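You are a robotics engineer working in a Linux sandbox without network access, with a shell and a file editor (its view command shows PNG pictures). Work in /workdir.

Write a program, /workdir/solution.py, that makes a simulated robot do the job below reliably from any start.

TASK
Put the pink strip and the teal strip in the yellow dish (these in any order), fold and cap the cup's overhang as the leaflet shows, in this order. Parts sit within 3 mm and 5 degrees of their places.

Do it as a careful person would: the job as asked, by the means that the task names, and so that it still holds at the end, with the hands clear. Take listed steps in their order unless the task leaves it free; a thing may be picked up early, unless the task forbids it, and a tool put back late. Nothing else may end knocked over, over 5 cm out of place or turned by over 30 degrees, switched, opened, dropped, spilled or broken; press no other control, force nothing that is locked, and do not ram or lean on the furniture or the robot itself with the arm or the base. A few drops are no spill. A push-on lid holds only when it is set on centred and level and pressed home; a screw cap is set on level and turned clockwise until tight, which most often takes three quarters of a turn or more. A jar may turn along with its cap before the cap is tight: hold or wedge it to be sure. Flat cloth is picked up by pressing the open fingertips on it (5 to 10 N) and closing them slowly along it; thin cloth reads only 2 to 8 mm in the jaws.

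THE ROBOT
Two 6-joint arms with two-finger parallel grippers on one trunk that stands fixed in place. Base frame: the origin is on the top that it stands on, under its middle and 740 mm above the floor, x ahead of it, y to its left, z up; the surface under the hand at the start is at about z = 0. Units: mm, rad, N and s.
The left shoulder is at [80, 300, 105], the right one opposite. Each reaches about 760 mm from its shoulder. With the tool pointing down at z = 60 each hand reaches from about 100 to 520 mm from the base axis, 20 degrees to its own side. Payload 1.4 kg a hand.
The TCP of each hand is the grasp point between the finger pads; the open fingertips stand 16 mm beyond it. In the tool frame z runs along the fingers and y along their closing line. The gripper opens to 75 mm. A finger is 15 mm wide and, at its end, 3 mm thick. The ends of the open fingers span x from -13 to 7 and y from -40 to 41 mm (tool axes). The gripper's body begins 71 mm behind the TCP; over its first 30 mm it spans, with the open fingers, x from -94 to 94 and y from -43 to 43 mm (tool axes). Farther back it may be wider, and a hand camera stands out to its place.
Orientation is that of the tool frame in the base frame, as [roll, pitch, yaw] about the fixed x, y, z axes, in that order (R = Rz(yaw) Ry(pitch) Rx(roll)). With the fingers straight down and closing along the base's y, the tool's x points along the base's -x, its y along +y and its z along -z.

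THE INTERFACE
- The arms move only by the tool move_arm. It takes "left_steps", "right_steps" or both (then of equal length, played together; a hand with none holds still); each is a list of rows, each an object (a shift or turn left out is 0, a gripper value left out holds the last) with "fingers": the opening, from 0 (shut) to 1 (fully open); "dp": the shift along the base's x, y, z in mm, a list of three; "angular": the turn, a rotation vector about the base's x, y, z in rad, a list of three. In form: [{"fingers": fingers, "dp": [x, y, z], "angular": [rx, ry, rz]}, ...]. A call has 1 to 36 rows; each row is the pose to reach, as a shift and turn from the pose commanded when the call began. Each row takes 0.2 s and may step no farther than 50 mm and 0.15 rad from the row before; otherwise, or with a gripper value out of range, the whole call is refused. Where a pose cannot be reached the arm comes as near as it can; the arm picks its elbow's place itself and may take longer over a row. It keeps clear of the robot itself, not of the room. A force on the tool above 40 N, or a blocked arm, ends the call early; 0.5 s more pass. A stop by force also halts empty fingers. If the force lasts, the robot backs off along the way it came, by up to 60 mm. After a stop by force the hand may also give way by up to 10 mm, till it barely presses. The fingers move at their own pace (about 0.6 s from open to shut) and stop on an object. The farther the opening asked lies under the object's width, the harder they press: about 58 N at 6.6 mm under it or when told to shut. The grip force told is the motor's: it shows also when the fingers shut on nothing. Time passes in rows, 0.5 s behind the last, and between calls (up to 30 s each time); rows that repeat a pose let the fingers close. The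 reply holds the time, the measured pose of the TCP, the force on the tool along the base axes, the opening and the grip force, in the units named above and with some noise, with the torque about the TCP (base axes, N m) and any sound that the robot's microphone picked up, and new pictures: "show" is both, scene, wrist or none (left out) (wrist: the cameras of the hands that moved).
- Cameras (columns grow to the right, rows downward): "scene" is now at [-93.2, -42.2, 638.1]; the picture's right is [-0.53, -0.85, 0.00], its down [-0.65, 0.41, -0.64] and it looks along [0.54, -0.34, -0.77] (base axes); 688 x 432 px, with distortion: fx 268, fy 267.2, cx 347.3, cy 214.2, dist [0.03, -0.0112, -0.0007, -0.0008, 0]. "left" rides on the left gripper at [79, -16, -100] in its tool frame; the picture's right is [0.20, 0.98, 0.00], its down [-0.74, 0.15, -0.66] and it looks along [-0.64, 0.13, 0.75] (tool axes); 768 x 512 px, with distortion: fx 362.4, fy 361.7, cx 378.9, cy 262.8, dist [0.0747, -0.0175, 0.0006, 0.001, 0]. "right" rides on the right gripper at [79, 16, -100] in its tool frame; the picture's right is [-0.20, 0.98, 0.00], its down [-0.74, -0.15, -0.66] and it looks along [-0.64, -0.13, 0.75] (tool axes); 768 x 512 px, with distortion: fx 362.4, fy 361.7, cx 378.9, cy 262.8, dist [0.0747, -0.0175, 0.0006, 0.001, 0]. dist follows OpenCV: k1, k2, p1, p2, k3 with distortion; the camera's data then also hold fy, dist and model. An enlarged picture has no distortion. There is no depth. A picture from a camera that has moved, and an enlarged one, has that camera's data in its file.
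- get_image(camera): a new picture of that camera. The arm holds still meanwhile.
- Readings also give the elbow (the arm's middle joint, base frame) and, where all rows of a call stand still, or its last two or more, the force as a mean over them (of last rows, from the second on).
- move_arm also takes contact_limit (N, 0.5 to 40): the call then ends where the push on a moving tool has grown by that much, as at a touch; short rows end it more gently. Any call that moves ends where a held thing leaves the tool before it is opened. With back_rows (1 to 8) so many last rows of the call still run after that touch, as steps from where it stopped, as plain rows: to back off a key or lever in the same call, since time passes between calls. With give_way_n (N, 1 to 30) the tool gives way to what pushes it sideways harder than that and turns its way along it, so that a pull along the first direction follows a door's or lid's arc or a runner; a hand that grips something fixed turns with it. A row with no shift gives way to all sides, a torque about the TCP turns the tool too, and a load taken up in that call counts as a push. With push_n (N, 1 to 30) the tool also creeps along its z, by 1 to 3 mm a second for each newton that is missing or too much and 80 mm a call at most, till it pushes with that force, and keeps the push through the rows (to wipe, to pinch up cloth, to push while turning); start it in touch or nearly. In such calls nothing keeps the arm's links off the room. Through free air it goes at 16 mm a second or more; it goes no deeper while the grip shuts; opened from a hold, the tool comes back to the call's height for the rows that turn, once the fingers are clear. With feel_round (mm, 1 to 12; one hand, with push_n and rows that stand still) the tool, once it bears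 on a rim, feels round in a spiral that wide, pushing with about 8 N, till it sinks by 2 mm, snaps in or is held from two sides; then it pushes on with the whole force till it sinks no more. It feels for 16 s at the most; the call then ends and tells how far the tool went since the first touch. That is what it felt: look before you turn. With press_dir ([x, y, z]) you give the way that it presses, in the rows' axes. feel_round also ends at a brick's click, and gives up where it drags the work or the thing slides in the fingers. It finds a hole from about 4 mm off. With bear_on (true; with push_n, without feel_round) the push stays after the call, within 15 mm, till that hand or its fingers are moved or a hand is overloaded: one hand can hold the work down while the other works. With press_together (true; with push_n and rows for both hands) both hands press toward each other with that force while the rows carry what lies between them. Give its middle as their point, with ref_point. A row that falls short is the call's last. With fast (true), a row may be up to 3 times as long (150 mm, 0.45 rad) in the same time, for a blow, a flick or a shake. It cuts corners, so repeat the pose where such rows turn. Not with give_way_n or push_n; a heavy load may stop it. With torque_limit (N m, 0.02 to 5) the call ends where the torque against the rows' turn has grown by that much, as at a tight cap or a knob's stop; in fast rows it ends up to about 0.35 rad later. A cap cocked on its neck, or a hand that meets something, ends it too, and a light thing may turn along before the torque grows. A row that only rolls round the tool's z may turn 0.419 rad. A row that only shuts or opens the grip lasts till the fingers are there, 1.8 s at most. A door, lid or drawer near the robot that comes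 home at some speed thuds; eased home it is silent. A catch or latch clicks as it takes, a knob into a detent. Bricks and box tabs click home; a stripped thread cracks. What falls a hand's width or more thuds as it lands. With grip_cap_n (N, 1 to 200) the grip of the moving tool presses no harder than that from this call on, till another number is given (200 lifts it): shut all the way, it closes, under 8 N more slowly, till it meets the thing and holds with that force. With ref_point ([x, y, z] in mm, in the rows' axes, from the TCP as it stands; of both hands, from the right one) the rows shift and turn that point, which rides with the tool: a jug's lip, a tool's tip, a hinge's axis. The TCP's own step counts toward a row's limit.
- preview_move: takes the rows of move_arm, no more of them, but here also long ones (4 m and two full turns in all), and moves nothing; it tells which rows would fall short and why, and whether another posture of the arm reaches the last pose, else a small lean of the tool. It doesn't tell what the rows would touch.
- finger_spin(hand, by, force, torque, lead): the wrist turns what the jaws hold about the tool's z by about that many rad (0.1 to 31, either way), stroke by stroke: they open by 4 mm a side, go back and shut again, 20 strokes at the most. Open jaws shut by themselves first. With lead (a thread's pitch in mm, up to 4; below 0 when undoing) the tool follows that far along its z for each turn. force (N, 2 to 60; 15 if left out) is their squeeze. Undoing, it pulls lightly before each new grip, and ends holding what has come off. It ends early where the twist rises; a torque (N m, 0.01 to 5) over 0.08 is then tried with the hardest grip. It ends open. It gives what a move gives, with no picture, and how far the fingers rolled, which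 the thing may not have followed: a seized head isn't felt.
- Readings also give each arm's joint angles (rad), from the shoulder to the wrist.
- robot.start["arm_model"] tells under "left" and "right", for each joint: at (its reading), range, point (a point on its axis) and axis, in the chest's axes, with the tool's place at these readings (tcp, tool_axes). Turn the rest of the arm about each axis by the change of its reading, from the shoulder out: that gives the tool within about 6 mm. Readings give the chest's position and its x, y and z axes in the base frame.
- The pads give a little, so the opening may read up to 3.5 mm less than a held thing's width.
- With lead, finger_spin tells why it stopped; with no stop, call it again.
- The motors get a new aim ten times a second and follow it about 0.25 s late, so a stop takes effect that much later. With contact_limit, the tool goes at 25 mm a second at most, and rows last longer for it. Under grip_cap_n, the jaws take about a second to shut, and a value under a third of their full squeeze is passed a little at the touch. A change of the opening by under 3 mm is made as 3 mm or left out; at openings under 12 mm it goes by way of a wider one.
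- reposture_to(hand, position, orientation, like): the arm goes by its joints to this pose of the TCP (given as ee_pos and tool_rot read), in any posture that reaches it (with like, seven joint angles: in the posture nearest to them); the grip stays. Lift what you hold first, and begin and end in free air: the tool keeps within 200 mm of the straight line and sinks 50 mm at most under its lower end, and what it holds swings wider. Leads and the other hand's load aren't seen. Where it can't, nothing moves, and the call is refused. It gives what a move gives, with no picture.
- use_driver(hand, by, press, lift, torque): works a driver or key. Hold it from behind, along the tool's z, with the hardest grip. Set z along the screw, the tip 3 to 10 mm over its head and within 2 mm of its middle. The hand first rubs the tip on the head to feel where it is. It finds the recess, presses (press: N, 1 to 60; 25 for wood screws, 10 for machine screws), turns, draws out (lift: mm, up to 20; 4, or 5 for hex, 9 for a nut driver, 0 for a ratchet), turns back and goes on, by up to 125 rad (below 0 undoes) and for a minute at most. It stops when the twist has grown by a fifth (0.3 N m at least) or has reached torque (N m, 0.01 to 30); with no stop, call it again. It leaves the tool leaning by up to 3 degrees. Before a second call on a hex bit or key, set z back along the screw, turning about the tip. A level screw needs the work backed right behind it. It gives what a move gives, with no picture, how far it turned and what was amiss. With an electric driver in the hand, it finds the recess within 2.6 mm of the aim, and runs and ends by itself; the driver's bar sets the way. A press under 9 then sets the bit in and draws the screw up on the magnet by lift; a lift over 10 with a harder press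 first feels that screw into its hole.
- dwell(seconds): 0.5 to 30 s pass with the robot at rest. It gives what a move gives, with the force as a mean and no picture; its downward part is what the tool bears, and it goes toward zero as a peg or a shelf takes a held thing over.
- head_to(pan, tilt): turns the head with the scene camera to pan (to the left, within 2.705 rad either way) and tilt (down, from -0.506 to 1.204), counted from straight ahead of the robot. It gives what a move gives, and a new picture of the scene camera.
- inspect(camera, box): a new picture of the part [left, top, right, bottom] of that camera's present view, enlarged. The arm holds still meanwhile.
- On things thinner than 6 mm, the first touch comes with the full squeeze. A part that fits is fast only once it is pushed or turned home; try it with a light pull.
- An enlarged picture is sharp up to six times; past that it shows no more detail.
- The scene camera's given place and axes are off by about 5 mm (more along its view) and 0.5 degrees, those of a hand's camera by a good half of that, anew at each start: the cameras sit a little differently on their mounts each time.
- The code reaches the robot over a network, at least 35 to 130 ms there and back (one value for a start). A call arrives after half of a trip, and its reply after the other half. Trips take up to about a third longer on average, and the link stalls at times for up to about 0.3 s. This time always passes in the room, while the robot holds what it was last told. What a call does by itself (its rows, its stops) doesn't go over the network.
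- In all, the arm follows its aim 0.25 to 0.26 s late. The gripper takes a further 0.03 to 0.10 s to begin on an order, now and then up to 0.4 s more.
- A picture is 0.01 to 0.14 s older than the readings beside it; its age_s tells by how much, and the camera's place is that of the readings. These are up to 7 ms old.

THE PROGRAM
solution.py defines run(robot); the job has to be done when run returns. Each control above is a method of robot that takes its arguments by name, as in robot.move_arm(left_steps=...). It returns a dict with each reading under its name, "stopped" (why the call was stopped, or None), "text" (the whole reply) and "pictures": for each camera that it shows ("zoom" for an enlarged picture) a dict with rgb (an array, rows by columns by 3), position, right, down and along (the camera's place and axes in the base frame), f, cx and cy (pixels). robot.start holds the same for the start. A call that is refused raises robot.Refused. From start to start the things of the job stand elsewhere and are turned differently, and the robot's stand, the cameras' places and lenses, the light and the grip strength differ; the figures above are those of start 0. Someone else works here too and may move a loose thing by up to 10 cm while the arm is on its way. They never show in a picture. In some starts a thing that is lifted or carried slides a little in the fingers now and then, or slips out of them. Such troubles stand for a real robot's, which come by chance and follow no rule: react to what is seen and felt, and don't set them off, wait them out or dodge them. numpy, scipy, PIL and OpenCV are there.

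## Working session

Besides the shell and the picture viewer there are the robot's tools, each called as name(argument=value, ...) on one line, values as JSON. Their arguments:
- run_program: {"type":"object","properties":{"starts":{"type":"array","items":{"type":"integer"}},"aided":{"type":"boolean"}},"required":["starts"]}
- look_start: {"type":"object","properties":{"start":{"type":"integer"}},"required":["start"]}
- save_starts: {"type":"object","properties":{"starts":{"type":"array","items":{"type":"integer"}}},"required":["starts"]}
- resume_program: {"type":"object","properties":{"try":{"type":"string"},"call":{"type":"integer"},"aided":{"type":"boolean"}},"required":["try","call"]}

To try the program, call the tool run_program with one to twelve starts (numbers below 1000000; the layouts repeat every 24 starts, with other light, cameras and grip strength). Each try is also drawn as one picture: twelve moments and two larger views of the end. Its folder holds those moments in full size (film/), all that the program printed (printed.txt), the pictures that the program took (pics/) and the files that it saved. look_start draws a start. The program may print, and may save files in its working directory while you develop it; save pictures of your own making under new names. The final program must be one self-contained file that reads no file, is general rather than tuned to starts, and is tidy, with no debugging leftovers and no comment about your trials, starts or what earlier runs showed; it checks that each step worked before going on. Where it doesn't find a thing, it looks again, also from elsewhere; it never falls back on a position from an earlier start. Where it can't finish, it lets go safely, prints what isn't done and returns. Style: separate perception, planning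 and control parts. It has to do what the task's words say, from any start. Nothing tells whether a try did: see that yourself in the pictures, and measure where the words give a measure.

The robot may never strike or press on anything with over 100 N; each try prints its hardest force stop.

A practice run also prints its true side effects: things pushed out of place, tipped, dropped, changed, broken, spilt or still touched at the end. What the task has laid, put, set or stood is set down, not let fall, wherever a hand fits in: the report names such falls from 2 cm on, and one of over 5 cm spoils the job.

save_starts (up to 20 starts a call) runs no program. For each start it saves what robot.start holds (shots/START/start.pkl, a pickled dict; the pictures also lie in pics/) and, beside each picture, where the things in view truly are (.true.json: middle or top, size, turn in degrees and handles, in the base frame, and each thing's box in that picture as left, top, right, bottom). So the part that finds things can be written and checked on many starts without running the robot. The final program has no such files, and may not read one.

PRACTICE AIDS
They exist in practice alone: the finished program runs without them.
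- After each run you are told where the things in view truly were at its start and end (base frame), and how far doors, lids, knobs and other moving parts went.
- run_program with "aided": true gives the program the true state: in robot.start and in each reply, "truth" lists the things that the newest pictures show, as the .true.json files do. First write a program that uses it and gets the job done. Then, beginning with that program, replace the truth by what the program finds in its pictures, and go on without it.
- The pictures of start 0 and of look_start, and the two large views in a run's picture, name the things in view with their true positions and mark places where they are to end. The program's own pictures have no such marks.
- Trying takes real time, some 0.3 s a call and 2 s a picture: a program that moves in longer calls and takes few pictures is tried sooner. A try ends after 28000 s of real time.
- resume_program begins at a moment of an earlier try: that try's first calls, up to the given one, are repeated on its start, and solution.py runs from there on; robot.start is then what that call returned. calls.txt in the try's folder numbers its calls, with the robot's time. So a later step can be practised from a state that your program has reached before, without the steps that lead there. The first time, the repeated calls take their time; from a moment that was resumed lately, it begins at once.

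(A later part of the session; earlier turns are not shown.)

```bash
cd /workdir && cat src/i_job.py
```

```text
# ================================================================ the job

SEARCH_SPOTS = ((450, 20), (230, 25), (680, 10), (700, 22), (330, 15), (580, 0), (200, 50), (520, 30), (760, 5))  # range, bearing
TRIES = 4


class Job:
    def __init__(self, robot):
        self.arm = Arm(robot)
        self.white = white_of(robot.start["pictures"]["right"], self.world.pose("camera"))
        self.picture = Picture(robot.start["pictures"]["right"], self.white)

    @property
    def world(self):
        return self.arm.world

    # ---- looking

    def look(self, wanted=None):
        """Take a picture into the belief, and tell the things that it showed."""
        self.picture = Picture(self.arm.shoot(), self.white)
        self.arm.world, self.seen, self.missed = observed(self.world, self.picture, wanted)
        return self.seen

    def go(self, pose, opening=None):
        """Travel to a pose, setting the fingers on the way."""
        for _ in range(3):
            if self.arm.travel(pose, Space(self.world, max(self.world.opening, opening or 0)), opening):
                return True
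        return False

    def view(self, target, distance, wanted=None):
        """Look at a point from about this distance."""
        for pose in itertools.islice(Space(self.world, self.world.opening).viewpoints(target, distance), 3):
            if self.go(pose):
                return self.look(wanted)
        return set()

    def search(self, name):
        """Look over the table till a thing shows."""
        spots = [ARM_BASE + reach * heading(angle * DEG) for reach, angle in SEARCH_SPOTS]
        if name in self.world.frames:
            spots.insert(0, self.world.pose(name).p)
        if not any(name in self.view(spot, distance, name) for distance in (440, 330) for spot in spots):
            raise GiveUp(f"the {name} is nowhere to be seen")

    def examine(self, name, distance):
        """Make sure from nearby where a thing is."""
        for attempt in range(TRIES):
            middle = self.world.pose(name)(np.vstack(PIECES[name]).mean(axis=0))
            if name in self.view(middle, distance + 25 * attempt, name):
                return
            self.search(name)
        raise GiveUp(f"the {name} cannot be made out from nearby")

    def check_peg(self):
        """Before crossing the table, rise above the peg and find it afresh: it may have been moved into the arm's way."""
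        above = overhead(self.world)
        if above is not None and self.go(above):
            self.world.forget("peg")
        self.search("peg")

    def check_cup(self):
        """Make sure where the cup stands on its peg."""
        if not any(self.go(pose) and "cup" in self.look("cup") for pose in cup_views(Space(self.world, self.world.opening))):
            raise GiveUp("the cup is not to be seen on its peg")

    def learn_print(self):
        """With the cup's pose known, learn its print afresh, unless the last picture bore it out."""
        if "cup" not in self.seen:
            remember_print(self.world, self.picture, afresh=True)

    def survey(self):
        """Find how the camera sits on the hand, rise straight up, and find the things."""
        self.arm.world = observed(with_fingertips(self.world, self.picture), self.picture)[0]
        start, space = self.arm.tool, Space(self.world, FULL_OPENING)
        for height in np.linspace(start.p[2], 290, 4)[1:]:
            poses = [Pose([*start.p[:2], height], tool_axes(0, lean)) for lean in degrees(0, 80, 5)]
            self.arm.slide([next(pose for pose in poses if space.joints(pose) is not None)], step=25)
        self.picture = Picture(self.arm.shoot(), self.white)
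        self.arm.world = observed(with_fingertips(self.world, self.picture), self.picture)[0]
        self.arm.grip(STRIP_OPENING)
        for reach, angle in SEARCH_SPOTS[:3]:
            self.view(ARM_BASE + reach * heading(angle * DEG), 440)
        for name in ("peg", "rest", "dish", "cap"):
            if name not in self.world.frames:
                self.search(name)

    # ---- taking things

    def reach(self, name, grasp, opening, standoffs):
        """Bring the open fingers to a grasp (in a thing's frame), looking again at each standoff on the way in."""
        def goal(standoff):
            return backed(self.world.pose(name) * grasp, standoff)

        if not self.go(goal(standoffs[0]), opening):
            return False
        for standoff in (*standoffs, 0, 0, 0):
            expected = goal(0)
            guides = set(self.world.chain(name)[:2])
            if not self.look(name) & guides or self.missed & guides or expected.gap(goal(0))[0] > 20:
                break
            if self.arm.tool.gap(goal(0))[0] < 2.2:
                return True
            if not self.arm.settle(goal(standoff), 3 if standoff else 1.5, step=6):
                break
        else:
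            return True
        self.back_off(standoffs[0])
        return False

    def back_off(self, distance):
        """Draw the hand back along its fingers, or else upward."""
        space, tool = Space(self.world, self.world.opening), self.arm.tool
        poses = (backed(tool, distance), backed(tool, distance / 2).shifted(distance / 2 * UP), raised(tool, distance))
        self.arm.slide([next((pose for pose in poses if space.joints(pose) is not None), poses[-1])])

    def take(self, name, grasp, opening, standoffs, squeeze):
        """Grasp a thing. If the fingers miss it, open them and draw back."""
        if grasp is None or not self.reach(name, grasp, opening, standoffs):
            return False
        if not self.arm.seize(name, grasp.p, squeeze):
            self.arm.grip(opening)
            self.back_off(standoffs[0])
        return self.arm.load is not None

    def move(self, name, pick, put):
        """Pick a thing up and put it in its place, trying each again where it fails."""
        for _ in range(3 * TRIES):
            try:
                if (self.arm.load or pick(name)) and put(name):
                    return
            except Dropped:
                self.recover(name)
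        raise GiveUp(f"the {name} could not be put in its place")

    def recover(self, name):
        """Find out where a thing went that slipped from the fingers."""
        below = self.world.pose(name).p * [1, 1, 0]
        self.arm.release(FULL_OPENING)
        self.world.forget(name)
        if name == "cap":
            self.world.place(name, None, Pose(below + BOARD_TOP * UP), FIRST_SPREAD[name])
        elif name == "cup":
            self.world.place(name, "rest", CUP_ON_REST, spread((0.5, 0.5, 8), (0.3, 0.3, 15)))
            self.examine("rest", 270)
            if name not in self.seen:
                raise GiveUp("the cup slipped from the fingers and is not back on its rest")

    def withdraw(self):
        """Put back what the hand may still hold, and take the hand well away from all things."""
        with contextlib.suppress(Dropped):
            if self.arm.load and self.go(raised(self.arm.source, 40)):
                self.arm.slide([self.arm.source], contact_limit=10)
                self.world.rehang(self.arm.load, None, spread(5, 5))
                self.arm.release(min(self.world.opening + 20, FULL_OPENING))
                self.back_off(50)
            if "peg" in self.world.frames:
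                self.view(self.world.pose("peg")(PEG_TOP * UP), 320)

    # ---- the strips

    def pick_strip(self, name):
        if name not in self.world.frames:
            raise GiveUp(f"the {name} strip is lost")
        self.check_peg()
        self.examine("rest", 270)
        self.learn_print()
        if not self.take(name, next(strip_holds(Space(self.world, STRIP_OPENING), name), None), STRIP_OPENING, (35, 14), 200):
            return False
        self.arm.slide([self.arm.tool.shifted(30 * UP)], step=8)
        self.look()
        return True

    def put_strip(self, name):
        self.check_peg()
        self.examine("dish", 330)
        expected, place = self.world.pose("dish"), strip_place(Space(self.world, 14), name)
        if place is None or not self.go(raised(place, 45)):
            return False
        self.look()
        place = strip_place(Space(self.world, 14), name, place)
        if "dish" in self.missed or expected.gap(self.world.pose("dish"))[0] > 25 or place is None:
            return False
        if not (self.arm.slide([raised(place, 40)]) and self.arm.settle(place, 3, step=6)):
            self.arm.slide([raised(place, 45)])
            return False
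        self.arm.release(14)
        self.world.forget(name)
        self.arm.slide([raised(place, 70)])
        return self.shows_in_dish(name)

    def shows_in_dish(self, name):
        dish = self.world.pose("dish")
        views = (self.view(dish((along, 0, 0)), distance, "dish") for along, distance in ((0, 300), (-50, 260), (50, 260), (0, 380)))
        return any("dish" in seen and lies_in_dish(self.world, self.picture, name) for seen in views)

    # ---- the cup

    def pick_cup(self, name):
        for distance in (400, 460, 340):
            if "board" not in self.world.frames and cap_spare_reach(self.world) < 15:
                self.view(self.world.pose("cap").p, distance, "board")
        self.check_peg()
        self.examine("rest", 270)
        self.learn_print()
        away = 5 * self.world.pose("cup").R[:, 2]
        if not self.take(name, next(cup_holds(Space(self.world, FULL_OPENING)), None), FULL_OPENING, (55, 25), 200):
            return False
        self.arm.slide([self.arm.tool.shifted(35 * UP + away)], step=8)
        self.look()
        return True

    def rake_cap(self):
        """Where the cap lies too far for the fingers, draw it nearer with the mouth of the held cup."""
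        self.check_peg()
        for deeper in (1, 3, 5, 7):
            self.examine("cap", 280)
            shift = cap_shift(self.world)
            way = None if shift is None else rake_way(Space(self.world, self.world.opening), shift, deeper)
            if way is None:
                return
            if self.go(way[0]):
                self.arm.settle(way[0])
                self.arm.slide(way[1:], step=5)
                self.world.place("cap", None, self.world.pose("cap").shifted(shift), spread((15, 15, 3), (8, 8, 0)))
                self.world.loosen("dish", FIRST_SPREAD["dish"] / 4)

    def put_cup(self, name):
        if "board" in self.world.frames and cap_spare_reach(self.world) < 15:
            self.rake_cap()
        space = Space(self.world, self.world.opening)
        turn = turn_at_peg(space, self.world.frames[name][1], CUP_WAY)
        if turn is None:
            raise GiveUp("the peg is out of reach")

        def at(height):
            return over_peg(self.world, self.world.frames[name][1], turn, height)

        view = next(peg_views(space, turn), None)
        if view is None or not self.go(view) or "peg" not in self.look("peg"):
            self.examine("peg", 330)
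        if not self.go(at(CUP_WAY[0])):
            return False
        self.look()
        self.arm.settle(at(CUP_WAY[0]))
        self.arm.slide([at(height) for height in CUP_WAY[1:]], contact_limit=10)
        self.look()
        cup = self.world.pose("cup")
        if cup.p[2] > CUP_ON_PEG + 25:
            self.arm.slide([at(height) for height in CUP_WAY[::-1] if height > cup.p[2]])
            return False
        self.arm.release(FULL_OPENING)
        seat = Pose(self.world.pose("peg").p + CUP_ON_PEG * UP, turn_onto(cup.R[:, 2], UP) @ cup.R)
        self.world.place("cup", "peg", self.world.pose("peg").inv() * seat, spread((1.2, 1.2, 0.2), (0.6, 0.6, 2)))
        self.back_off(70)
        self.look()
        self.learn_print()
        return True

    # ---- the tabs

    def fold_tab(self, angle, axes, deeper):
        """Push a tab over and press it flat. False if it is not heard to click."""
        clicks = self.arm.sounds.count("click")
        self.arm.slide(tab_stroke(self.world.pose("cup"), angle, axes)[:1])
        self.look()
        if "cup" in self.missed:
            self.check_cup()
            return False
        self.arm.slide(tab_stroke(self.world.pose("cup"), angle, axes, deeper), step=4)
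        return self.arm.sounds.count("click") > clicks

    def fold_tabs(self):
        self.arm.sounds, standing = [], [*TAB_ANGLES[::2], *TAB_ANGLES[1::2]]
        for deeper in (0, 2, 3, 4):
            axes = folding_axes(Space(self.world, 0))
            if axes is None or not self.go(tab_stroke(self.world.pose("cup"), 0, axes)[-1].shifted(15 * UP), 0):
                raise GiveUp("the tabs are out of reach")
            standing = [angle for angle in standing if not self.fold_tab(angle, axes, deeper)]
            if self.arm.sounds.count("click") >= len(TAB_ANGLES):
                return
        raise GiveUp("not all tabs are folded")

    # ---- the cap

    def pick_cap(self, name):
        self.examine(name, 240)
        if not self.take(name, next(cap_holds(Space(self.world, CAP_OPENING)), None), CAP_OPENING, (40, 18), 25):
            return False
        self.arm.slide([raised(self.arm.tool, 40)], step=8)
        self.look()
        return True

    def put_cap(self, name):
        turn = turn_at_peg(Space(self.world, self.world.opening), self.world.frames[name][1], CAP_WAY)
        if turn is None:
            raise GiveUp("the cup is out of reach")

        def at(height):
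            aside = (self.world.pose("cup")(CUP_HALF * UP) - self.world.pose("peg").p) * [1, 1, 0]
            return over_peg(self.world, self.world.frames[name][1], turn, FOOT_HEIGHT + height).shifted(aside)

        if not self.go(at(20)):
            return False
        if "cup" not in self.look():
            self.check_cup()
            return False
        for height in (9, 4):
            if not self.arm.settle(at(height), 1.3, step=4):
                return False
            self.look()
        self.arm.sounds = []
        self.arm.slide([at(-CAP_SKIRT - 1)], step=2)
        self.arm.release(FULL_OPENING)
        self.world.rehang(name, "cup", spread((3, 3, 2), (6, 6, 0)))
        self.back_off(50)
        return self.press_cap()

    def press_cap(self):
        """Press the cap home with the closed fingertips, if it lies centred and level. False unless it snaps."""
        for force in CAP_FORCES:
            pose = cap_press(Space(self.world, 0))
            if pose is None or not self.go(pose.shifted(25 * UP), 0):
                break
            if not ("cap" in self.look() and cap_seated(self.world) or "snap" in self.arm.sounds):
                break
            pose = cap_press(Space(self.world, 0)) or pose
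            self.arm.slide([pose.shifted(8 * UP), pose], step=4)
            self.arm.press(pose, force)
            self.arm.slide([pose.shifted(25 * UP)])
            if "snap" in self.arm.sounds:
                return True
        return False


def run(robot):
    job = Job(robot)
    steps = {"finding the things": job.survey,
             "the pink strip into the dish": lambda: job.move("pink", job.pick_strip, job.put_strip),
             "the teal strip into the dish": lambda: job.move("teal", job.pick_strip, job.put_strip),
             "the cup onto the peg": lambda: job.move("cup", job.pick_cup, job.put_cup),
             "folding the tabs": job.fold_tabs,
             "the cap onto the cup": lambda: job.move("cap", job.pick_cap, job.put_cap)}
    try:
        for label in list(steps):
            steps[label]()
            del steps[label]
    except (GiveUp, robot.Refused) as reason:
        print(f"Stopped: {reason}. Not done: {'; '.join(steps)}.")
    job.withdraw()
```

```bash
cd /workdir && cat src/a_geom.py src/b_kin.py src/c_shapes.py src/d_vision.py
```

```text
"""Lay two strips in the dish, set the cup on its peg, fold its tabs and press its cap on.

The right arm does the job, guided by its hand camera. Units: mm, rad, N.
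Parts: geometry, models, perception, planning, control, the job.
"""
import contextlib
import itertools
import re

import cv2
import numpy as np
from scipy.ndimage import map_coordinates
from scipy.optimize import least_squares
from scipy.spatial.transform import Rotation

# ================================================================ geometry

UP = np.array([0.0, 0.0, 1.0])
DEG = np.pi / 180


def unit(v):
    v = np.asarray(v, float)
    return v / np.linalg.norm(v, axis=-1, keepdims=True)


def rot(vector):
    return Rotation.from_rotvec(vector).as_matrix()


def rotvec(matrix):
    return Rotation.from_matrix(matrix).as_rotvec()


def axis_turn(axis, angle):
    c, s = np.cos(angle), np.sin(angle)
    i, j = (axis + 1) % 3, (axis + 2) % 3
    matrix = np.eye(3)
    matrix[i, i], matrix[i, j], matrix[j, i], matrix[j, j] = c, -s, s, c
    return matrix


def turn_onto(a, b):
    """The least turn that takes direction a to direction b."""
    axis = np.cross(unit(a), unit(b))
    size = np.linalg.norm(axis)
    return rot(axis / max(size, 1e-9) * np.arctan2(size, unit(a) @ unit(b)))


def heading(angle):
    return np.array([np.cos(angle), np.sin(angle), 0.0])


def degrees(first, last, step):
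    return np.arange(first, last + step / 2, step) * DEG


class Pose:
    """A rigid frame: origin p and axes in the columns of R."""

    def __init__(self, p=(0, 0, 0), R=None):
        self.p = np.array(p, float)
        self.R = np.eye(3) if R is None else np.array(R, float)

    def __mul__(self, other):
        return Pose(self.p + self.R @ other.p, self.R @ other.R)

    def __call__(self, points):
        return np.asarray(points, float) @ self.R.T + self.p

    def inv(self):
        return Pose(-self.R.T @ self.p, self.R.T)

    def shifted(self, dp):
        return Pose(self.p + dp, self.R)

    def nudged(self, twist):
        """Shifted by twist[:3] and turned by twist[3:], both along its own axes."""
        return self * Pose(twist[:3], rot(twist[3:]))

    def towards(self, other, t):
        return Pose(self.p + t * (other.p - self.p), rot(t * rotvec(other.R @ self.R.T)) @ self.R)

    def gap(self, other):
        return np.linalg.norm(other.p - self.p), np.linalg.norm(rotvec(other.R @ self.R.T))


def placing(local, point, R):
    """The pose with axes R that has its point local at the given point."""
    return Pose(np.asarray(point, float) - R @ local, R)


def tool_axes(azimuth, lean, roll=0.0):
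    """Tool pointing down, leaned forward by lean towards azimuth, then rolled about its own z."""
    return axis_turn(2, azimuth) @ axis_turn(1, np.pi - lean) @ axis_turn(2, roll)


def ring(radius, z, count=36):
    angles = np.arange(count) * 2 * np.pi / count
    return np.c_[radius * np.cos(angles), radius * np.sin(angles), np.full(count, z)]


def corners(*spans):
    return np.array(list(itertools.product(*spans)), float)


class Solid:
    """A box, or a cylinder about z, between the corners low and high of a frame."""

    def __init__(self, pose, low, high, rounded=False):
        self.inverse = (pose * Pose(np.add(low, high) / 2)).inv()
        self.half = np.subtract(high, low) / 2
        self.rounded = rounded

    def distance(self, points):
        local = np.abs(self.inverse(points))
        over = local - self.half
        if self.rounded:
            over = np.c_[np.hypot(local[:, 0], local[:, 1]) - self.half[0], over[:, 2]]
        return np.linalg.norm(np.maximum(over, 0), axis=1) + np.minimum(over.max(axis=1), 0)


def cylinder(pose, radius, bottom, top):
    return Solid(pose, (-radius, -radius, bottom), (radius, radius, top), rounded=True)


# ================================================================ models: the right arm

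ARM_BASE = np.array([60.0, -300.0, 0.0])
SHOULDER = np.array([20.0, 0.0, 105.0])
UPPER_ARM = np.array([0.0, 0.0, 264.0])
FOREARM = np.array([-60.0, 0.0, 245.3])
WRIST = np.array([0.0, 0.0, 73.9])
HAND = np.array([44.0, 0.0, 166.4])
JOINT_LOW = np.array([-2.5, -1.5, 0.30, -1.50, 0.12, -2.02])
JOINT_HIGH = np.array([2.5, 2.0, 2.95, 1.52, 3.02, 2.02])
STIFFNESS = np.array([370, 370, 190, 10, 10, 10]) * 1000.0  # N mm a rad
FULL_OPENING = 75.0
FINGERTIP = np.array([6.0, 0.0, 17.0])  # the corner that is lowest when the tool leans forward
# Sections of a finger from its tip back: z, least x, thickness.
FINGER_SECTIONS = np.array([[17.9, -6, 2.8], [-9, -29, 7.6], [-52, -74, 26], [-71, -94, 26]])
CAMERA_AT = np.array([78.2, 16.5, -100.0])


def link_frames(q):
    """Frames of upper arm, forearm, wrist and tool at the joint angles q."""
    swing = axis_turn(2, q[0])
    upper = Pose(ARM_BASE + swing @ SHOULDER, swing @ axis_turn(1, q[1]))
    fore = Pose(upper(UPPER_ARM), swing @ axis_turn(1, q[1] + q[2]))
    wrist = Pose(fore(FOREARM), swing @ axis_turn(1, q[1] + q[2] + q[3]))
    axes = wrist.R @ axis_turn(0, q[4] - np.pi / 2) @ axis_turn(2, q[5])
    return upper, fore, wrist, Pose(wrist(WRIST) + axes @ HAND, axes)


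def tool_at(q):
    return link_frames(q)[3]


def joint_axes(q):
    """A point on each joint's axis, and that axis."""
    upper, fore, wrist, tool = link_frames(q)
    centre = wrist(WRIST)
    return (np.array([ARM_BASE, upper.p, fore.p, wrist.p, centre, centre]),
            np.array([UP, upper.R[:, 1], fore.R[:, 1], wrist.R[:, 1], wrist.R[:, 0], tool.R[:, 2]]))


def bearing_down(q, force):
    """The joint angles to aim at, so that the fingertips at q press straight down with this force."""
    points, axes = joint_axes(q)
    return q + (axes * np.cross(tool_at(q)(FINGERTIP) - points, -force * UP)).sum(axis=1) / STIFFNESS


def joints_for(tool):
    """Joint angles (elbow up, limits aside) that give this tool pose; None if it is too far."""
    centre = tool.p - tool.R @ HAND - ARM_BASE
    q0 = np.arctan2(centre[1], centre[0])
    swing = axis_turn(2, q0)
    axes = swing.T @ tool.R
    pitch = np.arctan2(axes[0, 2], axes[2, 2]) % (2 * np.pi)
    q4 = np.pi / 2 - np.arcsin(np.clip(axes[1, 2], -1, 1))
    rest = (axis_turn(1, pitch) @ axis_turn(0, q4 - np.pi / 2)).T @ axes
    span = swing.T @ centre - SHOULDER - axis_turn(1, pitch) @ WRIST
    a, b = UPPER_ARM[2], np.linalg.norm(FOREARM)
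    cosine = (span @ span - a * a - b * b) / (2 * a * b)
    if abs(cosine) > 1:
        return None
    bend = np.arccos(cosine)
    q1 = np.arctan2(span[0], span[2]) - np.arctan2(b * np.sin(bend), a + b * cosine)
    q2 = bend - np.arctan2(FOREARM[0], FOREARM[2])
    return np.array([q0, q1, q2, pitch - q1 - q2, q4, np.arctan2(rest[1, 0], rest[0, 0])])


def bearing(point):
    """The azimuth of a point as seen from the arm's base."""
    return np.arctan2(point[1] - ARM_BASE[1], point[0] - ARM_BASE[0])


def hand_pieces(opening):
    """Convex pieces of the fingers and of the gripper's body, in the tool frame."""
    pieces = [corners((-94, 8), (-46, 46), (-101, -62))]
    for side in (-1, 1):
        sections = [np.array([[5.4, 0, z], [5.4, thick, z], [x, 0, z], [x, 2.8, z], [max(x, -44), thick, z]])
                    for z, x, thick in FINGER_SECTIONS]
        pieces += [(np.vstack(pair) + [0, 0.51 * opening, 0]) * [1, side, 1] for pair in zip(sections, sections[1:])]
    return pieces


def beads(start, end, radius, count):
    """Spheres (x, y, z, radius) along a line."""
    return np.c_[np.linspace(start, end, count), np.full(count, radius)]


def finger_spheres(opening):
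    spheres = []
    for z in (16, 9, 1, -9, -22, -37, -52, -64):
        x, thick = (np.interp(-z, -FINGER_SECTIONS[:, 0], FINGER_SECTIONS[:, k]) for k in (1, 2))
        for y in (-opening / 2, opening / 2):
            outer = y + np.copysign(thick - 1, y)
            spheres += [beads((5.5, y, z), (x + 1, y, z), 1, 2 + int(-x / 18)),
                        beads((5.5, outer, z), (max(x + 1, -44), outer, z), 1, 2 + int(-x / 30))]
    return np.vstack(spheres)


PALM_SPHERES = np.vstack([
    np.c_[corners((-86, -58, -30, -2), (-35, -12, 12, 35), (-72, -90)), np.full(32, 9)],
    beads((-44, 0, -120), (-44, 0, -166), 35, 3),
    beads((5, 3, -118), (60, 13, -104), 7, 4),
    beads(CAMERA_AT, CAMERA_AT, 16, 1)])
WRIST_SPHERES = np.vstack([beads((0, -10, 0), (0, 10, 0), 38, 2), beads((0, 0, 74), (-60, 0, 74), 36, 3)])
FOREARM_SPHERES = np.vstack([beads((0, -10, 0), (0, 10, 0), 45, 2), beads((-55, 0, 50), (-60, 0, 215), 32, 6)])


# ================================================================ models: the things

CUP_RADIUS, CUP_HALF = 27.0, 82.5  # the cup's z runs from its mouth to its foot
TAB_RADIUS, TAB_LENGTH = 25.0, 10.0
TAB_ANGLES = (22.5 + 45 * np.arange(8)) * DEG
PEG_TOP, FOOT_HEIGHT = 181.0, 195.5  # the cup's foot stands this high once it is on the peg
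CUP_ON_PEG = FOOT_HEIGHT - CUP_HALF
CAP_RADIUS, CAP_HEIGHT, CAP_SKIRT = 30.0, 12.0, 5.5  # laid on the foot, its skirt hangs so far over it
DISH_HALF, DISH_FLOOR, DISH_RIM = np.array([100.0, 70.0]), 4.0, 30.0
BOARD_HALF, BOARD_TOP = np.array([105.0, 120.0]), 8.0  # the dish and the cap stand on the board
CUP_ON_REST = Pose((-5, 0, 50), [[0, 0, 1], [0, -1, 0], [1, 0, 0]])
STRIPS = ("pink", "teal")
STRIP_WIDTH, TAIL_LENGTH = 5.9, 17.0
# Where a strip's helix begins (at its tail) and ends on the cup: z and angle.
STRIP_RUNS = {"pink": ((-53.0, 0.15), (65.3, 0.723)), "teal": ((65.0, -0.729), (-58.5, -0.139))}


class Strip:
    """A strip's shape. Its frame stands where the tail's straight part begins: z along the tail, y through its face."""

    def __init__(self, begin, end):
        z, angle = np.linspace(begin, end, 7).T
        outward = np.c_[np.cos(angle), np.sin(angle), 0 * z]
        spine = outward * (CUP_RADIUS + 0.4) + np.outer(z, UP)
        across = unit(np.cross(np.gradient(spine, axis=0, edge_order=2), outward))
        inward = UP * np.sign(z[-1] - z[0])
        tail, edge = unit(outward[0] - 0.27 * inward), np.cross(inward, outward[0])
        bend = spine[0] + 3.7 * outward[0] - 3.0 * inward
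        self.on_cup = Pose(bend, np.array([edge, np.cross(tail, edge), tail]).T)
        spine = np.vstack([bend + tail * TAIL_LENGTH, bend, spine])
        across = np.vstack([edge, edge, across]) * STRIP_WIDTH / 2
        own = self.on_cup.inv()
        self.spine = own(spine)
        edges = np.stack([own(spine - across), own(spine + across)], axis=1)
        self.pieces = [np.vstack(pair) for pair in zip(edges, edges[1:])]


def rounded_rectangle(half, radius, z):
    arc = ring(radius, z, 24)[:7]
    quarter = arc + [half[0] - radius, half[1] - radius, 0]
    return np.vstack([quarter * [a, b, 1] for a in (1, -1) for b in (1, -1)])


def vee_half(x, side):
    return np.vstack([corners((x - 6, x + 6), (0, 30 * side), (8, 12)), corners((x - 6, x + 6), (21 * side, 30 * side), (33,))])


STRIP_SHAPES = {name: Strip(*run) for name, run in STRIP_RUNS.items()}
# Convex pieces whose joint outline is each thing's outline in a picture.
PIECES = {
    "rest": [corners((-109.8, 109.8), (-49.9, 49.9), (0, 7.9)), corners((-97, -87), (-22, 22), (8, 45))]
            + [vee_half(x, side) for x in (-50, 50) for side in (-1, 1)],
    "board": [corners(*np.outer(BOARD_HALF, (-1, 1)), (0, BOARD_TOP))],
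    "cup": [np.vstack([ring(CUP_RADIUS, -CUP_HALF, 48), ring(CUP_RADIUS, CUP_HALF, 48)])],
    "peg": [np.vstack([ring(18, 54.2), ring(22.1, 59.3), ring(22.1, 172.4), ring(16.2, PEG_TOP)])],
    "dish": [np.vstack([rounded_rectangle(DISH_HALF - inset, 13, z) for inset, z in ((2.5, 4.5), (0.2, 9.5), (0, 29.2))])],
    "cap": [np.vstack([ring(29.85, 0, 48), ring(29.85, 10.5, 48), ring(28.4, CAP_HEIGHT, 48)])],
    **{name: shape.pieces for name, shape in STRIP_SHAPES.items()}}
# Spheres that cover a thing while it is carried.
LOAD_SPHERES = {
    "cup": beads((0, 0, -68), (0, 0, 76), 30, 7),
    "cap": np.c_[ring(25, 6, 12), np.full(12, 7)],
    **{name: np.c_[shape.spine, np.full(len(shape.spine), 3)] for name, shape in STRIP_SHAPES.items()}}


def solids_of(name, pose):
    """What the arm has to keep clear of, for a thing at this pose."""
    if name == "rest":
        return [Solid(pose, (-110, -50, 0), (110, 50, 8)), Solid(pose, (-97, -22, 0), (-87, 22, 45)),
                Solid(pose, (-56, -30, 0), (-44, 30, 33)), Solid(pose, (44, -30, 0), (56, 30, 33))]
    if name == "cup":
        return [cylinder(pose, CUP_RADIUS, -CUP_HALF, CUP_HALF + TAB_LENGTH)]
    if name == "peg":
        return [cylinder(pose, 82, 0, 18), cylinder(pose, 22, 0, PEG_TOP)]
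    if name == "dish":
        x, y = DISH_HALF
        return [Solid(pose, low + (0,), high + (DISH_RIM,)) for low, high in (
            ((-x, -y), (8 - x, y)), ((x - 8, -y), (x, y)), ((-x, -y), (x, 8 - y)), ((-x, y - 8), (x, y)))]
    if name == "board":
        return [Solid(pose, (*-BOARD_HALF, 0), (*BOARD_HALF, BOARD_TOP))]
    if name == "cap":
        return [cylinder(pose, CAP_RADIUS, 0, CAP_HEIGHT)]
    spine = STRIP_SHAPES[name].spine
    return [Solid(pose, (-3, -1, 0), (3, 1, TAIL_LENGTH)),
            cylinder(pose * Pose(spine[2], turn_onto(UP, spine[-1] - spine[2])), 3, 0, 122)]


# ================================================================ perception: pictures

# Hue from, hue to (degrees), least and most saturation, least brightness.
COLOURS = {"peg": (240, 292, 0.28, 1.0, 0.08), "dish": (43, 68, 0.36, 1.0, 0.15), "rest": (22, 41, 0.30, 0.64, 0.13),
           "board": (22, 41, 0.25, 0.68, 0.13), "cap": (26, 44, 0.65, 1.0, 0.10), "pink": (320, 347, 0.28, 1.0, 0.15),
           "teal": (163, 188, 0.35, 1.0, 0.10)}
TINTS = {"pink": (-90, -10), "teal": (25, 150)}  # by how much a strip shifts the hue of the dish, even when seen edge-on


class Picture:
    """A picture of the hand's camera, undistorted and white balanced."""

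    def __init__(self, shot, white):
        self.K = np.array([[shot["f"], 0, shot["cx"]], [0, shot["fy"], shot["cy"]], [0, 0, 1]])
        dist = np.array(shot["dist"], float)
        self.rgb = cv2.undistort(shot["rgb"], self.K, dist).astype(np.float32) / white.astype(np.float32)
        covered = cv2.undistort(np.full(self.rgb.shape[:2], 255, np.uint8), self.K, dist) == 255
        self.frame = cv2.erode(covered.astype(np.uint8), np.ones((9, 9)), borderValue=0) > 0
        self.hsv = cv2.cvtColor(cv2.GaussianBlur(self.rgb, (0, 0), 0.8) / 255, cv2.COLOR_RGB2HSV)
        self.masks = {}
        shades = cv2.GaussianBlur(np.sqrt(self.rgb), (0, 0), 1)
        self.contrast = np.linalg.norm(np.concatenate(np.gradient(shades, axis=(0, 1)), axis=-1), axis=-1)
        self.edges = self.contrast > 0.17

    def mask(self, name):
        """The pixels that have this thing's colour."""
        if name not in self.masks:
            hue, saturation, value = self.hsv.transpose(2, 0, 1)
            h0, h1, s0, s1, v0 = COLOURS[name]
            self.masks[name] = (hue > h0) & (hue < h1) & (saturation > s0) & (saturation <= s1) & (value > v0)
        return self.masks[name]

    def pixels(self, points):
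        """Where points of the camera's frame show."""
        return points[..., :2] / np.maximum(points[..., 2:], 10) * self.K[[0, 1], [0, 1]] + self.K[:2, 2]

    def rays(self, pixels):
        flat = (np.asarray(pixels, float) - self.K[:2, 2]) / self.K[[0, 1], [0, 1]]
        return np.concatenate([flat, np.ones_like(flat[..., :1])], axis=-1)

    def silhouette(self, pieces, margin=0, scale=1.0):
        """The pixels covered by convex pieces that are given in the camera's frame."""
        image = np.zeros([round(n * scale) for n in self.frame.shape], np.uint8)
        for piece in pieces:
            if piece[:, 2].max() > 10:
                hull = cv2.convexHull((self.pixels(piece) * scale * 8).astype(np.int32))
                cv2.fillConvexPoly(image, hull, 1, shift=3)
                if margin:
                    cv2.polylines(image, [hull], True, 1, 2 * margin + 1, shift=3)
        return image > 0

    def holds(self, region, pixels):
        """Whether each of the pixels lies in a region of the picture."""
        index = np.round(pixels).astype(int)
        inside = ((index >= 0) & (index < region.shape[::-1])).all(axis=-1)
        index = np.where(inside[..., None], index, 0)
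        return inside & region[index[..., 1], index[..., 0]]

    def colours_at(self, pixels):
        where = [pixels[..., 1], pixels[..., 0]]
        return np.stack([map_coordinates(self.rgb[..., k], where, order=1, mode="nearest") for k in range(3)], axis=-1)

    def outline(self, mask, region):
        """Points where a mask's border runs along an edge within a region, set on that edge to a part of a pixel."""
        contours = cv2.findContours(mask.astype(np.uint8), cv2.RETR_LIST, cv2.CHAIN_APPROX_NONE)[0]
        points = np.vstack([np.zeros((0, 2), int)] + [c[::3, 0] for c in contours if len(c) > 30])
        points = points[self.holds(region, points)]
        soft = cv2.GaussianBlur(mask.astype(np.float32), (0, 0), 1.5)
        slope = np.stack([cv2.Sobel(soft, -1, 1, 0), cv2.Sobel(soft, -1, 0, 1)], axis=-1)[points[:, 1], points[:, 0]]
        outward = -slope / (np.linalg.norm(slope, axis=1, keepdims=True) + 1e-6)
        steps = np.arange(-2.5, 3.51, 0.25)
        colours = self.colours_at(points[:, None] + steps[:, None] * outward[:, None])
        colours -= colours[:, :2].mean(axis=1, keepdims=True)
        change = colours[:, -2:].mean(axis=1, keepdims=True)
        outside = (colours * change).sum(axis=2) / ((change ** 2).sum(axis=2) + 1e-6)
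        points = points + (steps[-1] + 0.125 - np.clip(outside, 0, 1).sum(axis=1) * 0.25)[:, None] * outward
        return points[self.holds(self.edges, points) & (np.linalg.norm(change[:, 0], axis=1) > 9)]


def nearest_on_outline(picture, pieces, points):
    """For each image point: its signed distance from the joint outline of convex pieces (given in the
    camera's frame), and the outward normal and the point in space of the outline there."""
    rows = np.arange(len(points))
    distance, normal, source = np.full(len(points), np.inf), np.zeros((len(points), 2)), np.zeros((len(points), 3))
    for piece in pieces:
        pixels = picture.pixels(piece)
        order = cv2.convexHull(pixels.astype(np.float32), returnPoints=False)[:, 0]
        following = np.roll(order, -1)
        edge = pixels[following] - pixels[order]
        length = np.linalg.norm(edge, axis=1) + 1e-9
        normals = np.c_[edge[:, 1], -edge[:, 0]] / length[:, None]
        offset = points[:, None] - pixels[order]
        t = np.clip((offset * edge).sum(axis=2) / length ** 2, 0, 1)
        away = offset - t[..., None] * edge
        k = (away ** 2).sum(axis=2).argmin(axis=1)
        away, t = away[rows, k], t[rows, k]
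        size = np.linalg.norm(away, axis=1) + 1e-9
        sign = np.where(((offset * normals).sum(axis=2) <= 0).all(axis=1), -1.0, 1.0)
        a, b = piece[order[k]], piece[following[k]]
        t = t * a[:, 2] / (t * a[:, 2] + (1 - t) * b[:, 2])
        better = sign * size < distance
        distance[better] = (sign * size)[better]
        normal[better] = (away * (sign / size)[:, None])[better]
        source[better] = (a + t[:, None] * (b - a))[better]
    return distance, normal, source
```

```bash
cd /workdir && cat src/e_belief.py src/h_control.py
```

```text
# ================================================================ perception: what is where

# A joint lies off its motor's reading by a fixed offset, by its sag, and by a play that changes as it moves.
OFFSET_SPREAD = np.array([0, 1.3, 1.2, 1.5, 1.3, 2.5]) * DEG
SAG = np.array([0, 0.55, 0.3, 0.9, 0, 0]) * DEG
PLAY_SPREAD = np.array([0.37, 0.22, 0.45, 0.35, 0.5, 0.4]) * DEG
MOUNT_SPREAD = np.r_[2.2, 2.2, 3.8, np.full(3, 0.35 * DEG)]


def spread(shift, turn):
    """Standard deviations along and about a frame's axes, from mm and degrees."""
    return np.r_[np.broadcast_to(shift, 3), np.broadcast_to(turn, 3) * DEG]


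def levers(q):
    """How much of the arm's weight hangs on each joint, roughly from 0 to 1."""
    upper, fore, wrist, tool = link_frames(q)
    out = [(point - upper.p) @ heading(q[0]) for point in (fore.p, wrist.p, tool((-44, 0, -110)))]
    return np.array([0, (out[1] + out[2]) / 1000, (out[1] + out[2] - 2 * out[0]) / 600, (out[2] - out[1]) / 130, 0, 0])


class World:
    """A Kalman filter over the arm's joint errors and the poses of its camera and of the things.

    Each frame hangs on a parent (None for the table, or "tool"); its error is a twist along its own axes.
    """

    SLOTS = ("offsets", "play", "camera", "rest", "cup", "pink", "teal", "peg", "dish", "cap", "board")

    def __init__(self, mount):
        self.offsets, self.play = np.zeros(6), np.zeros(6)
        self.frames = {}
        self.cup_print = None
        self.cov = np.diag(np.r_[OFFSET_SPREAD, PLAY_SPREAD, np.zeros(6 * len(self.SLOTS) - 12)] ** 2)
        self.motors, self.reading, self.opening = None, None, FULL_OPENING
        self.place("camera", "tool", mount, MOUNT_SPREAD)

    def copy(self):
        other = object.__new__(World)
        other.__dict__.update(self.__dict__, frames=dict(self.frames), cov=self.cov.copy())
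        return other

    def slot(self, name):
        first = 6 * self.SLOTS.index(name)
        return slice(first, first + 6)

    def things(self):
        return [name for name in self.frames if name != "camera"]

    def chain(self, name):
        """A frame and all that it hangs on."""
        return [] if name is None else ["tool"] if name == "tool" else [name] + self.chain(self.frames[name][0])

    def riders(self, name):
        """The things that hang on a frame."""
        return [other for other in self.things() if name in self.chain(other)[1:]]

    def place(self, name, parent, pose, deviations):
        self.frames[name] = parent, pose
        self.cov[self.slot(name)] = self.cov[:, self.slot(name)] = 0
        self.loosen(name, deviations)

    def rehang(self, name, parent, deviations):
        self.place(name, parent, self.pose(parent).inv() * self.pose(name), deviations)

    def loosen(self, name, deviations):
        self.cov[self.slot(name), self.slot(name)] += np.diag(np.square(deviations))

    def forget(self, name):
        for other in self.riders(name) + [name]:
            self.frames.pop(other, None)

    def follow(self, motors, reading, opening):
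        """Take in new readings. The farther the joints moved, the less is known of their play."""
        if self.motors is not None:
            kept, play = np.exp(-np.sqrt(np.linalg.norm(motors - self.motors) / 0.8)), self.slot("play")
            self.play = self.play * kept
            self.cov[play] *= kept
            self.cov[:, play] *= kept
            self.loosen("play", PLAY_SPREAD * np.sqrt(1 - kept ** 2))
        self.motors, self.reading, self.opening = motors, reading, opening

    def error(self, q):
        return self.offsets + self.play + SAG * levers(q)

    def joints(self):
        return self.motors + self.error(self.motors)

    def pose(self, name):
        if name is None:
            return Pose()
        if name == "tool":
            return tool_at(self.joints()) * tool_at(self.motors).inv() * self.reading
        parent, pose = self.frames[name]
        return self.pose(parent) * pose

    def view_of(self, name):
        return self.pose("camera").inv() * self.pose(name)

    def seen_from_camera(self, name):
        """The pieces of a thing, or of the hand, in the camera's frame. Those of a strip behind the cup are left out."""
        view = self.view_of(name)
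        pieces = [view(piece) for piece in (hand_pieces(self.opening) if name == "tool" else PIECES[name])]
        if name in STRIPS and self.frames[name][0] == "cup":
            cup = self.view_of("cup").inv()
            middles = cup([piece.mean(axis=0) for piece in pieces])
            facing = (unit(middles * [1, 1, 0]) * unit(cup.p - middles)).sum(axis=1)
            return [piece for k, piece in enumerate(pieces) if k == 0 or facing[k] > 0.2]
        return pieces

    def corrected(self, change):
        other = self.copy()
        other.change = change
        other.offsets, other.play = self.offsets + change[:6], self.play + change[6:12]
        other.frames = {name: (parent, pose.nudged(change[self.slot(name)])) for name, (parent, pose) in self.frames.items()}
        return other

    def slopes(self, name, points, directions):
        """How far points of a thing move along directions, as the camera sees it, with each error."""
        slopes = np.zeros((len(points), len(self.cov)))
        for sign, frames in ((1, self.chain(name)), (-1, self.chain("camera"))):
            for frame in frames:
                if frame == "tool":
                    moves = np.array([(directions * np.cross(axis, points - point)).sum(axis=1)
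                                      for point, axis in zip(*joint_axes(self.joints()))]).T
                    slopes[:, :12] += sign * np.c_[moves, moves]
                else:
                    pose = self.pose(frame)
                    slopes[:, self.slot(frame)] += sign * np.c_[directions @ pose.R, np.cross(points - pose.p, directions) @ pose.R]
        return slopes

    def pixel_slopes(self, picture, name, points, across):
        """How far points of a thing (in the camera's frame) move along directions in the picture with each error."""
        depth = np.maximum(points[:, 2:], 10)
        sideways = across * picture.K[[0, 1], [0, 1]] / depth
        directions = np.c_[sideways, -(sideways * points[:, :2] / depth).sum(axis=1)]
        camera = self.pose("camera")
        return self.slopes(name, camera(points), directions @ camera.R.T)

    def outline_misfit(self, picture, name, pixels):
        """How far pixels lie outside a thing's outline, and how each error changes that."""
        distance, normal, source = nearest_on_outline(picture, self.seen_from_camera(name), pixels)
        return distance, -self.pixel_slopes(picture, name, source, normal)

    def mark_misfit(self, picture, name, marks, pixels):
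        """How far marks on a thing show from the given pixels, and how each error changes that."""
        points = self.view_of(name)(marks)
        across = np.tile(np.eye(2), (len(points), 1))
        return (picture.pixels(points) - pixels).ravel(), self.pixel_slopes(picture, name, points.repeat(2, axis=0), across)

    def doubt(self, slopes):
        """The standard deviation of quantities with these slopes."""
        return np.sqrt(np.maximum(((slopes @ self.cov) * slopes).sum(axis=1), 0))

    def surprise(self, other, name):
        """By how many standard deviations another belief has a thing elsewhere, as seen from the camera."""
        place = self.pose(name).p
        shift = self.pose("camera")(other.view_of(name).p) - place
        slopes = self.slopes(name, np.tile(place, (3, 1)), np.eye(3))
        return np.sqrt(shift @ np.linalg.solve(slopes @ self.cov @ slopes.T + np.eye(3), shift))

    def fitted(self, misfit, widest, noise, count, start=None):
        """The belief that makes misfit(belief) small, stray measurements aside, beginning at the belief start.

        As neighbouring measurements err alike, all of them together weigh no more than count do.
        """
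        size = len(self.cov)
        world, change = (self, np.zeros(size)) if start in (None, self) else (start, start.change)
        first_gate = np.clip(2.5 * self.doubt(misfit(world)[1]) + 3, 4, widest)
        for progress in (0, 0, 0.2, 0.4, 0.6, 0.8, 1, 1):
            distance, slopes = misfit(world)
            gate = first_gate ** (1 - progress) * (3.3 * noise) ** progress
            weight = np.maximum(1 - (distance / gate) ** 2, 0) ** 2
            weight *= min(1, count / max(weight.sum(), 1)) / (0.8 * noise + 0.06 * gate) ** 2
            cov = np.linalg.solve(np.eye(size) + self.cov @ (slopes.T * weight) @ slopes, self.cov)
            change = cov @ (slopes.T * weight) @ (slopes @ change - distance)
            world = self.corrected(change)
        world.cov = (cov + cov.T) / 2
        return world


# ================================================================ control

LEAST_WIDTH = {"pink": 0.2, "teal": 0.2, "cup": 45, "cap": 45}  # what the jaws read while they hold a thing
GRASP_SPREAD = {"cup": spread(1.5, 1.5), "cap": spread((0.5, 0.5, 1), (1.5, 1.5, 0)), **dict.fromkeys(STRIPS, spread((1.5, 0.5, 1.5), (3, 5, 3)))}


class GiveUp(Exception):
    """The job cannot go on."""


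class Dropped(Exception):
    """The thing in hand is gone."""


def reading_of(reply):
    return Pose(reply["right_ee_pos"], Rotation.from_euler("xyz", reply["right_tool_rot"]).as_matrix())


class Arm:
    """The right arm and its camera. Poses given to it are true poses, as far as the world is known."""

    def __init__(self, robot):
        self.robot = robot
        shot = robot.start["pictures"]["right"]
        self.aim = reading_of(robot.start)  # the pose last commanded
        self.lead = Pose()  # from the reading to the command, in free air
        axes = Rotation.from_matrix(np.array([shot["right"], shot["down"], shot["along"]]).T).as_matrix()
        self.world = World(self.aim.inv() * Pose(shot["position"], axes))
        self.sounds = []
        self.load, self.source = None, None  # the thing in hand, and the tool's pose at which it was taken
        self.take(robot.start)

    def take(self, reply):
        self.reply = reply
        self.sounds += re.findall("click|snap", reply["text"])
        motors = np.array(reply["right_joint angles"])[[0, 1, 3, 4, 5, 6]]
        self.world.follow(motors, reading_of(reply), reply["right_gripper_width"])

    @property
    def tool(self):
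        return self.world.pose("tool")

    def command_for(self, q):
        pose = tool_at(q - self.world.error(q))
        return Pose(pose.p + self.lead.p, self.lead.R @ pose.R)

    def play(self, commands, opening=None, step=30.0, **options):
        """Run through commanded poses. False if the arm was stopped on the way."""
        poses = [self.aim]
        for command in commands:
            begin = poses[-1]
            shift, turn = begin.gap(command)
            ends = [joints_for(pose) for pose in (begin, command)]
            swing = 0 if any(q is None for q in ends) else np.abs(ends[1] - ends[0]).max()
            count = 1 + int(max(shift / step, turn / 0.12, swing / 0.13))
            poses += [begin.towards(command, (k + 1) / count) for k in range(count)]
        for first in range(1, len(poses), 36):
            part = poses[first:first + 36]
            rows = [{"dp": (pose.p - self.aim.p).tolist(), "angular": rotvec(pose.R @ self.aim.R.T).tolist()} for pose in part]
            if opening is not None:
                rows[0]["fingers"] = opening / FULL_OPENING
            self.take(self.robot.move_arm(right_steps=rows, **options))
            if self.reply["stopped"] or "out of reach" in self.reply["text"]:
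                self.aim, self.lead = self.world.reading, Pose()
                self.check_load()
                return False
            self.aim = part[-1]
            self.check_load()
        return True

    def check_load(self):
        if self.load and self.world.opening < LEAST_WIDTH[self.load]:
            raise Dropped

    def note_lead(self):
        """Learn how far from their command the soft joints come to rest. Small changes are mostly chance."""
        reading = self.world.reading
        lead = Pose(self.aim.p - reading.p, self.aim.R @ reading.R.T)
        change = self.lead.gap(lead)[0]
        self.lead = self.lead.towards(lead, change ** 2 / (change ** 2 + 2.5 ** 2))

    def slide(self, poses, opening=None, step=12.0, **options):
        """Go straight from pose to pose."""
        joints = [joints_for(pose) for pose in poses]
        return all(q is not None for q in joints) and self.play([self.command_for(q) for q in joints + joints[-1:]], opening, step, **options)

    def settle(self, pose, within=2.0, **options):
        """Go straight to a pose in free air, and make up for it where the arm comes to rest beside it."""
        lead = self.lead
        for _ in range(4):
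            if not self.slide([pose], **options):
                return False
            self.note_lead()
            if self.lead.gap(lead)[0] > 7:  # something is in the way
                self.lead = lead
                return False
            if self.tool.gap(pose)[0] < within:
                return True
        return self.tool.gap(pose)[0] < within + 3

    def travel(self, pose, space, opening=None):
        """Go to a pose on a clear route."""
        goal = space.joints(pose)
        route = None if goal is None else space.route(goal)
        if route is None:
            return False
        commands = []
        for a, b in zip(route, route[1:]):
            shift, turn = tool_at(a).gap(tool_at(b))
            count = 1 + int(max(shift / 22, turn / 0.09, np.abs(b - a).max() / 0.08))
            shares = np.arange(1, count + 3) / (count + 2)
            eased = (shares + np.sin(shares * np.pi / 2) ** 2) / 2
            commands += [self.command_for(a + t * (b - a)) for t in eased]
        arrived = self.play(commands + commands[-1:], opening, step=45)
        if arrived:
            self.note_lead()
        return arrived

    def grip(self, opening, **options):
        """Set the fingers and tell the gap that they come to."""
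        self.play([self.aim] * 4, opening, **options)
        return self.world.opening

    def press(self, pose, force):
        """Press straight down with the fingertips at this pose, and ease off again."""
        q = joints_for(pose)
        self.play([self.command_for(bearing_down(q, share * force)) for share in (0, 0.5, 1, 1, 1, 1, 0.5, 0)], step=5)

    def seize(self, name, point, squeeze):
        """Shut the fingers on a thing, which brings a point of it between them. False if they do not meet it."""
        self.grip(0, grip_cap_n=squeeze)
        if self.world.opening >= LEAST_WIDTH[name]:
            self.load, self.source = name, self.tool
            hold = self.tool.inv() * self.world.pose(name)
            self.world.place(name, "tool", hold.shifted(-hold(point) * [0, 1, 0]), GRASP_SPREAD[name])
        return self.load is not None

    def release(self, opening):
        self.load = None
        self.grip(opening)

    def shoot(self):
        return self.robot.get_image(camera="right")["pictures"]["right"]
```

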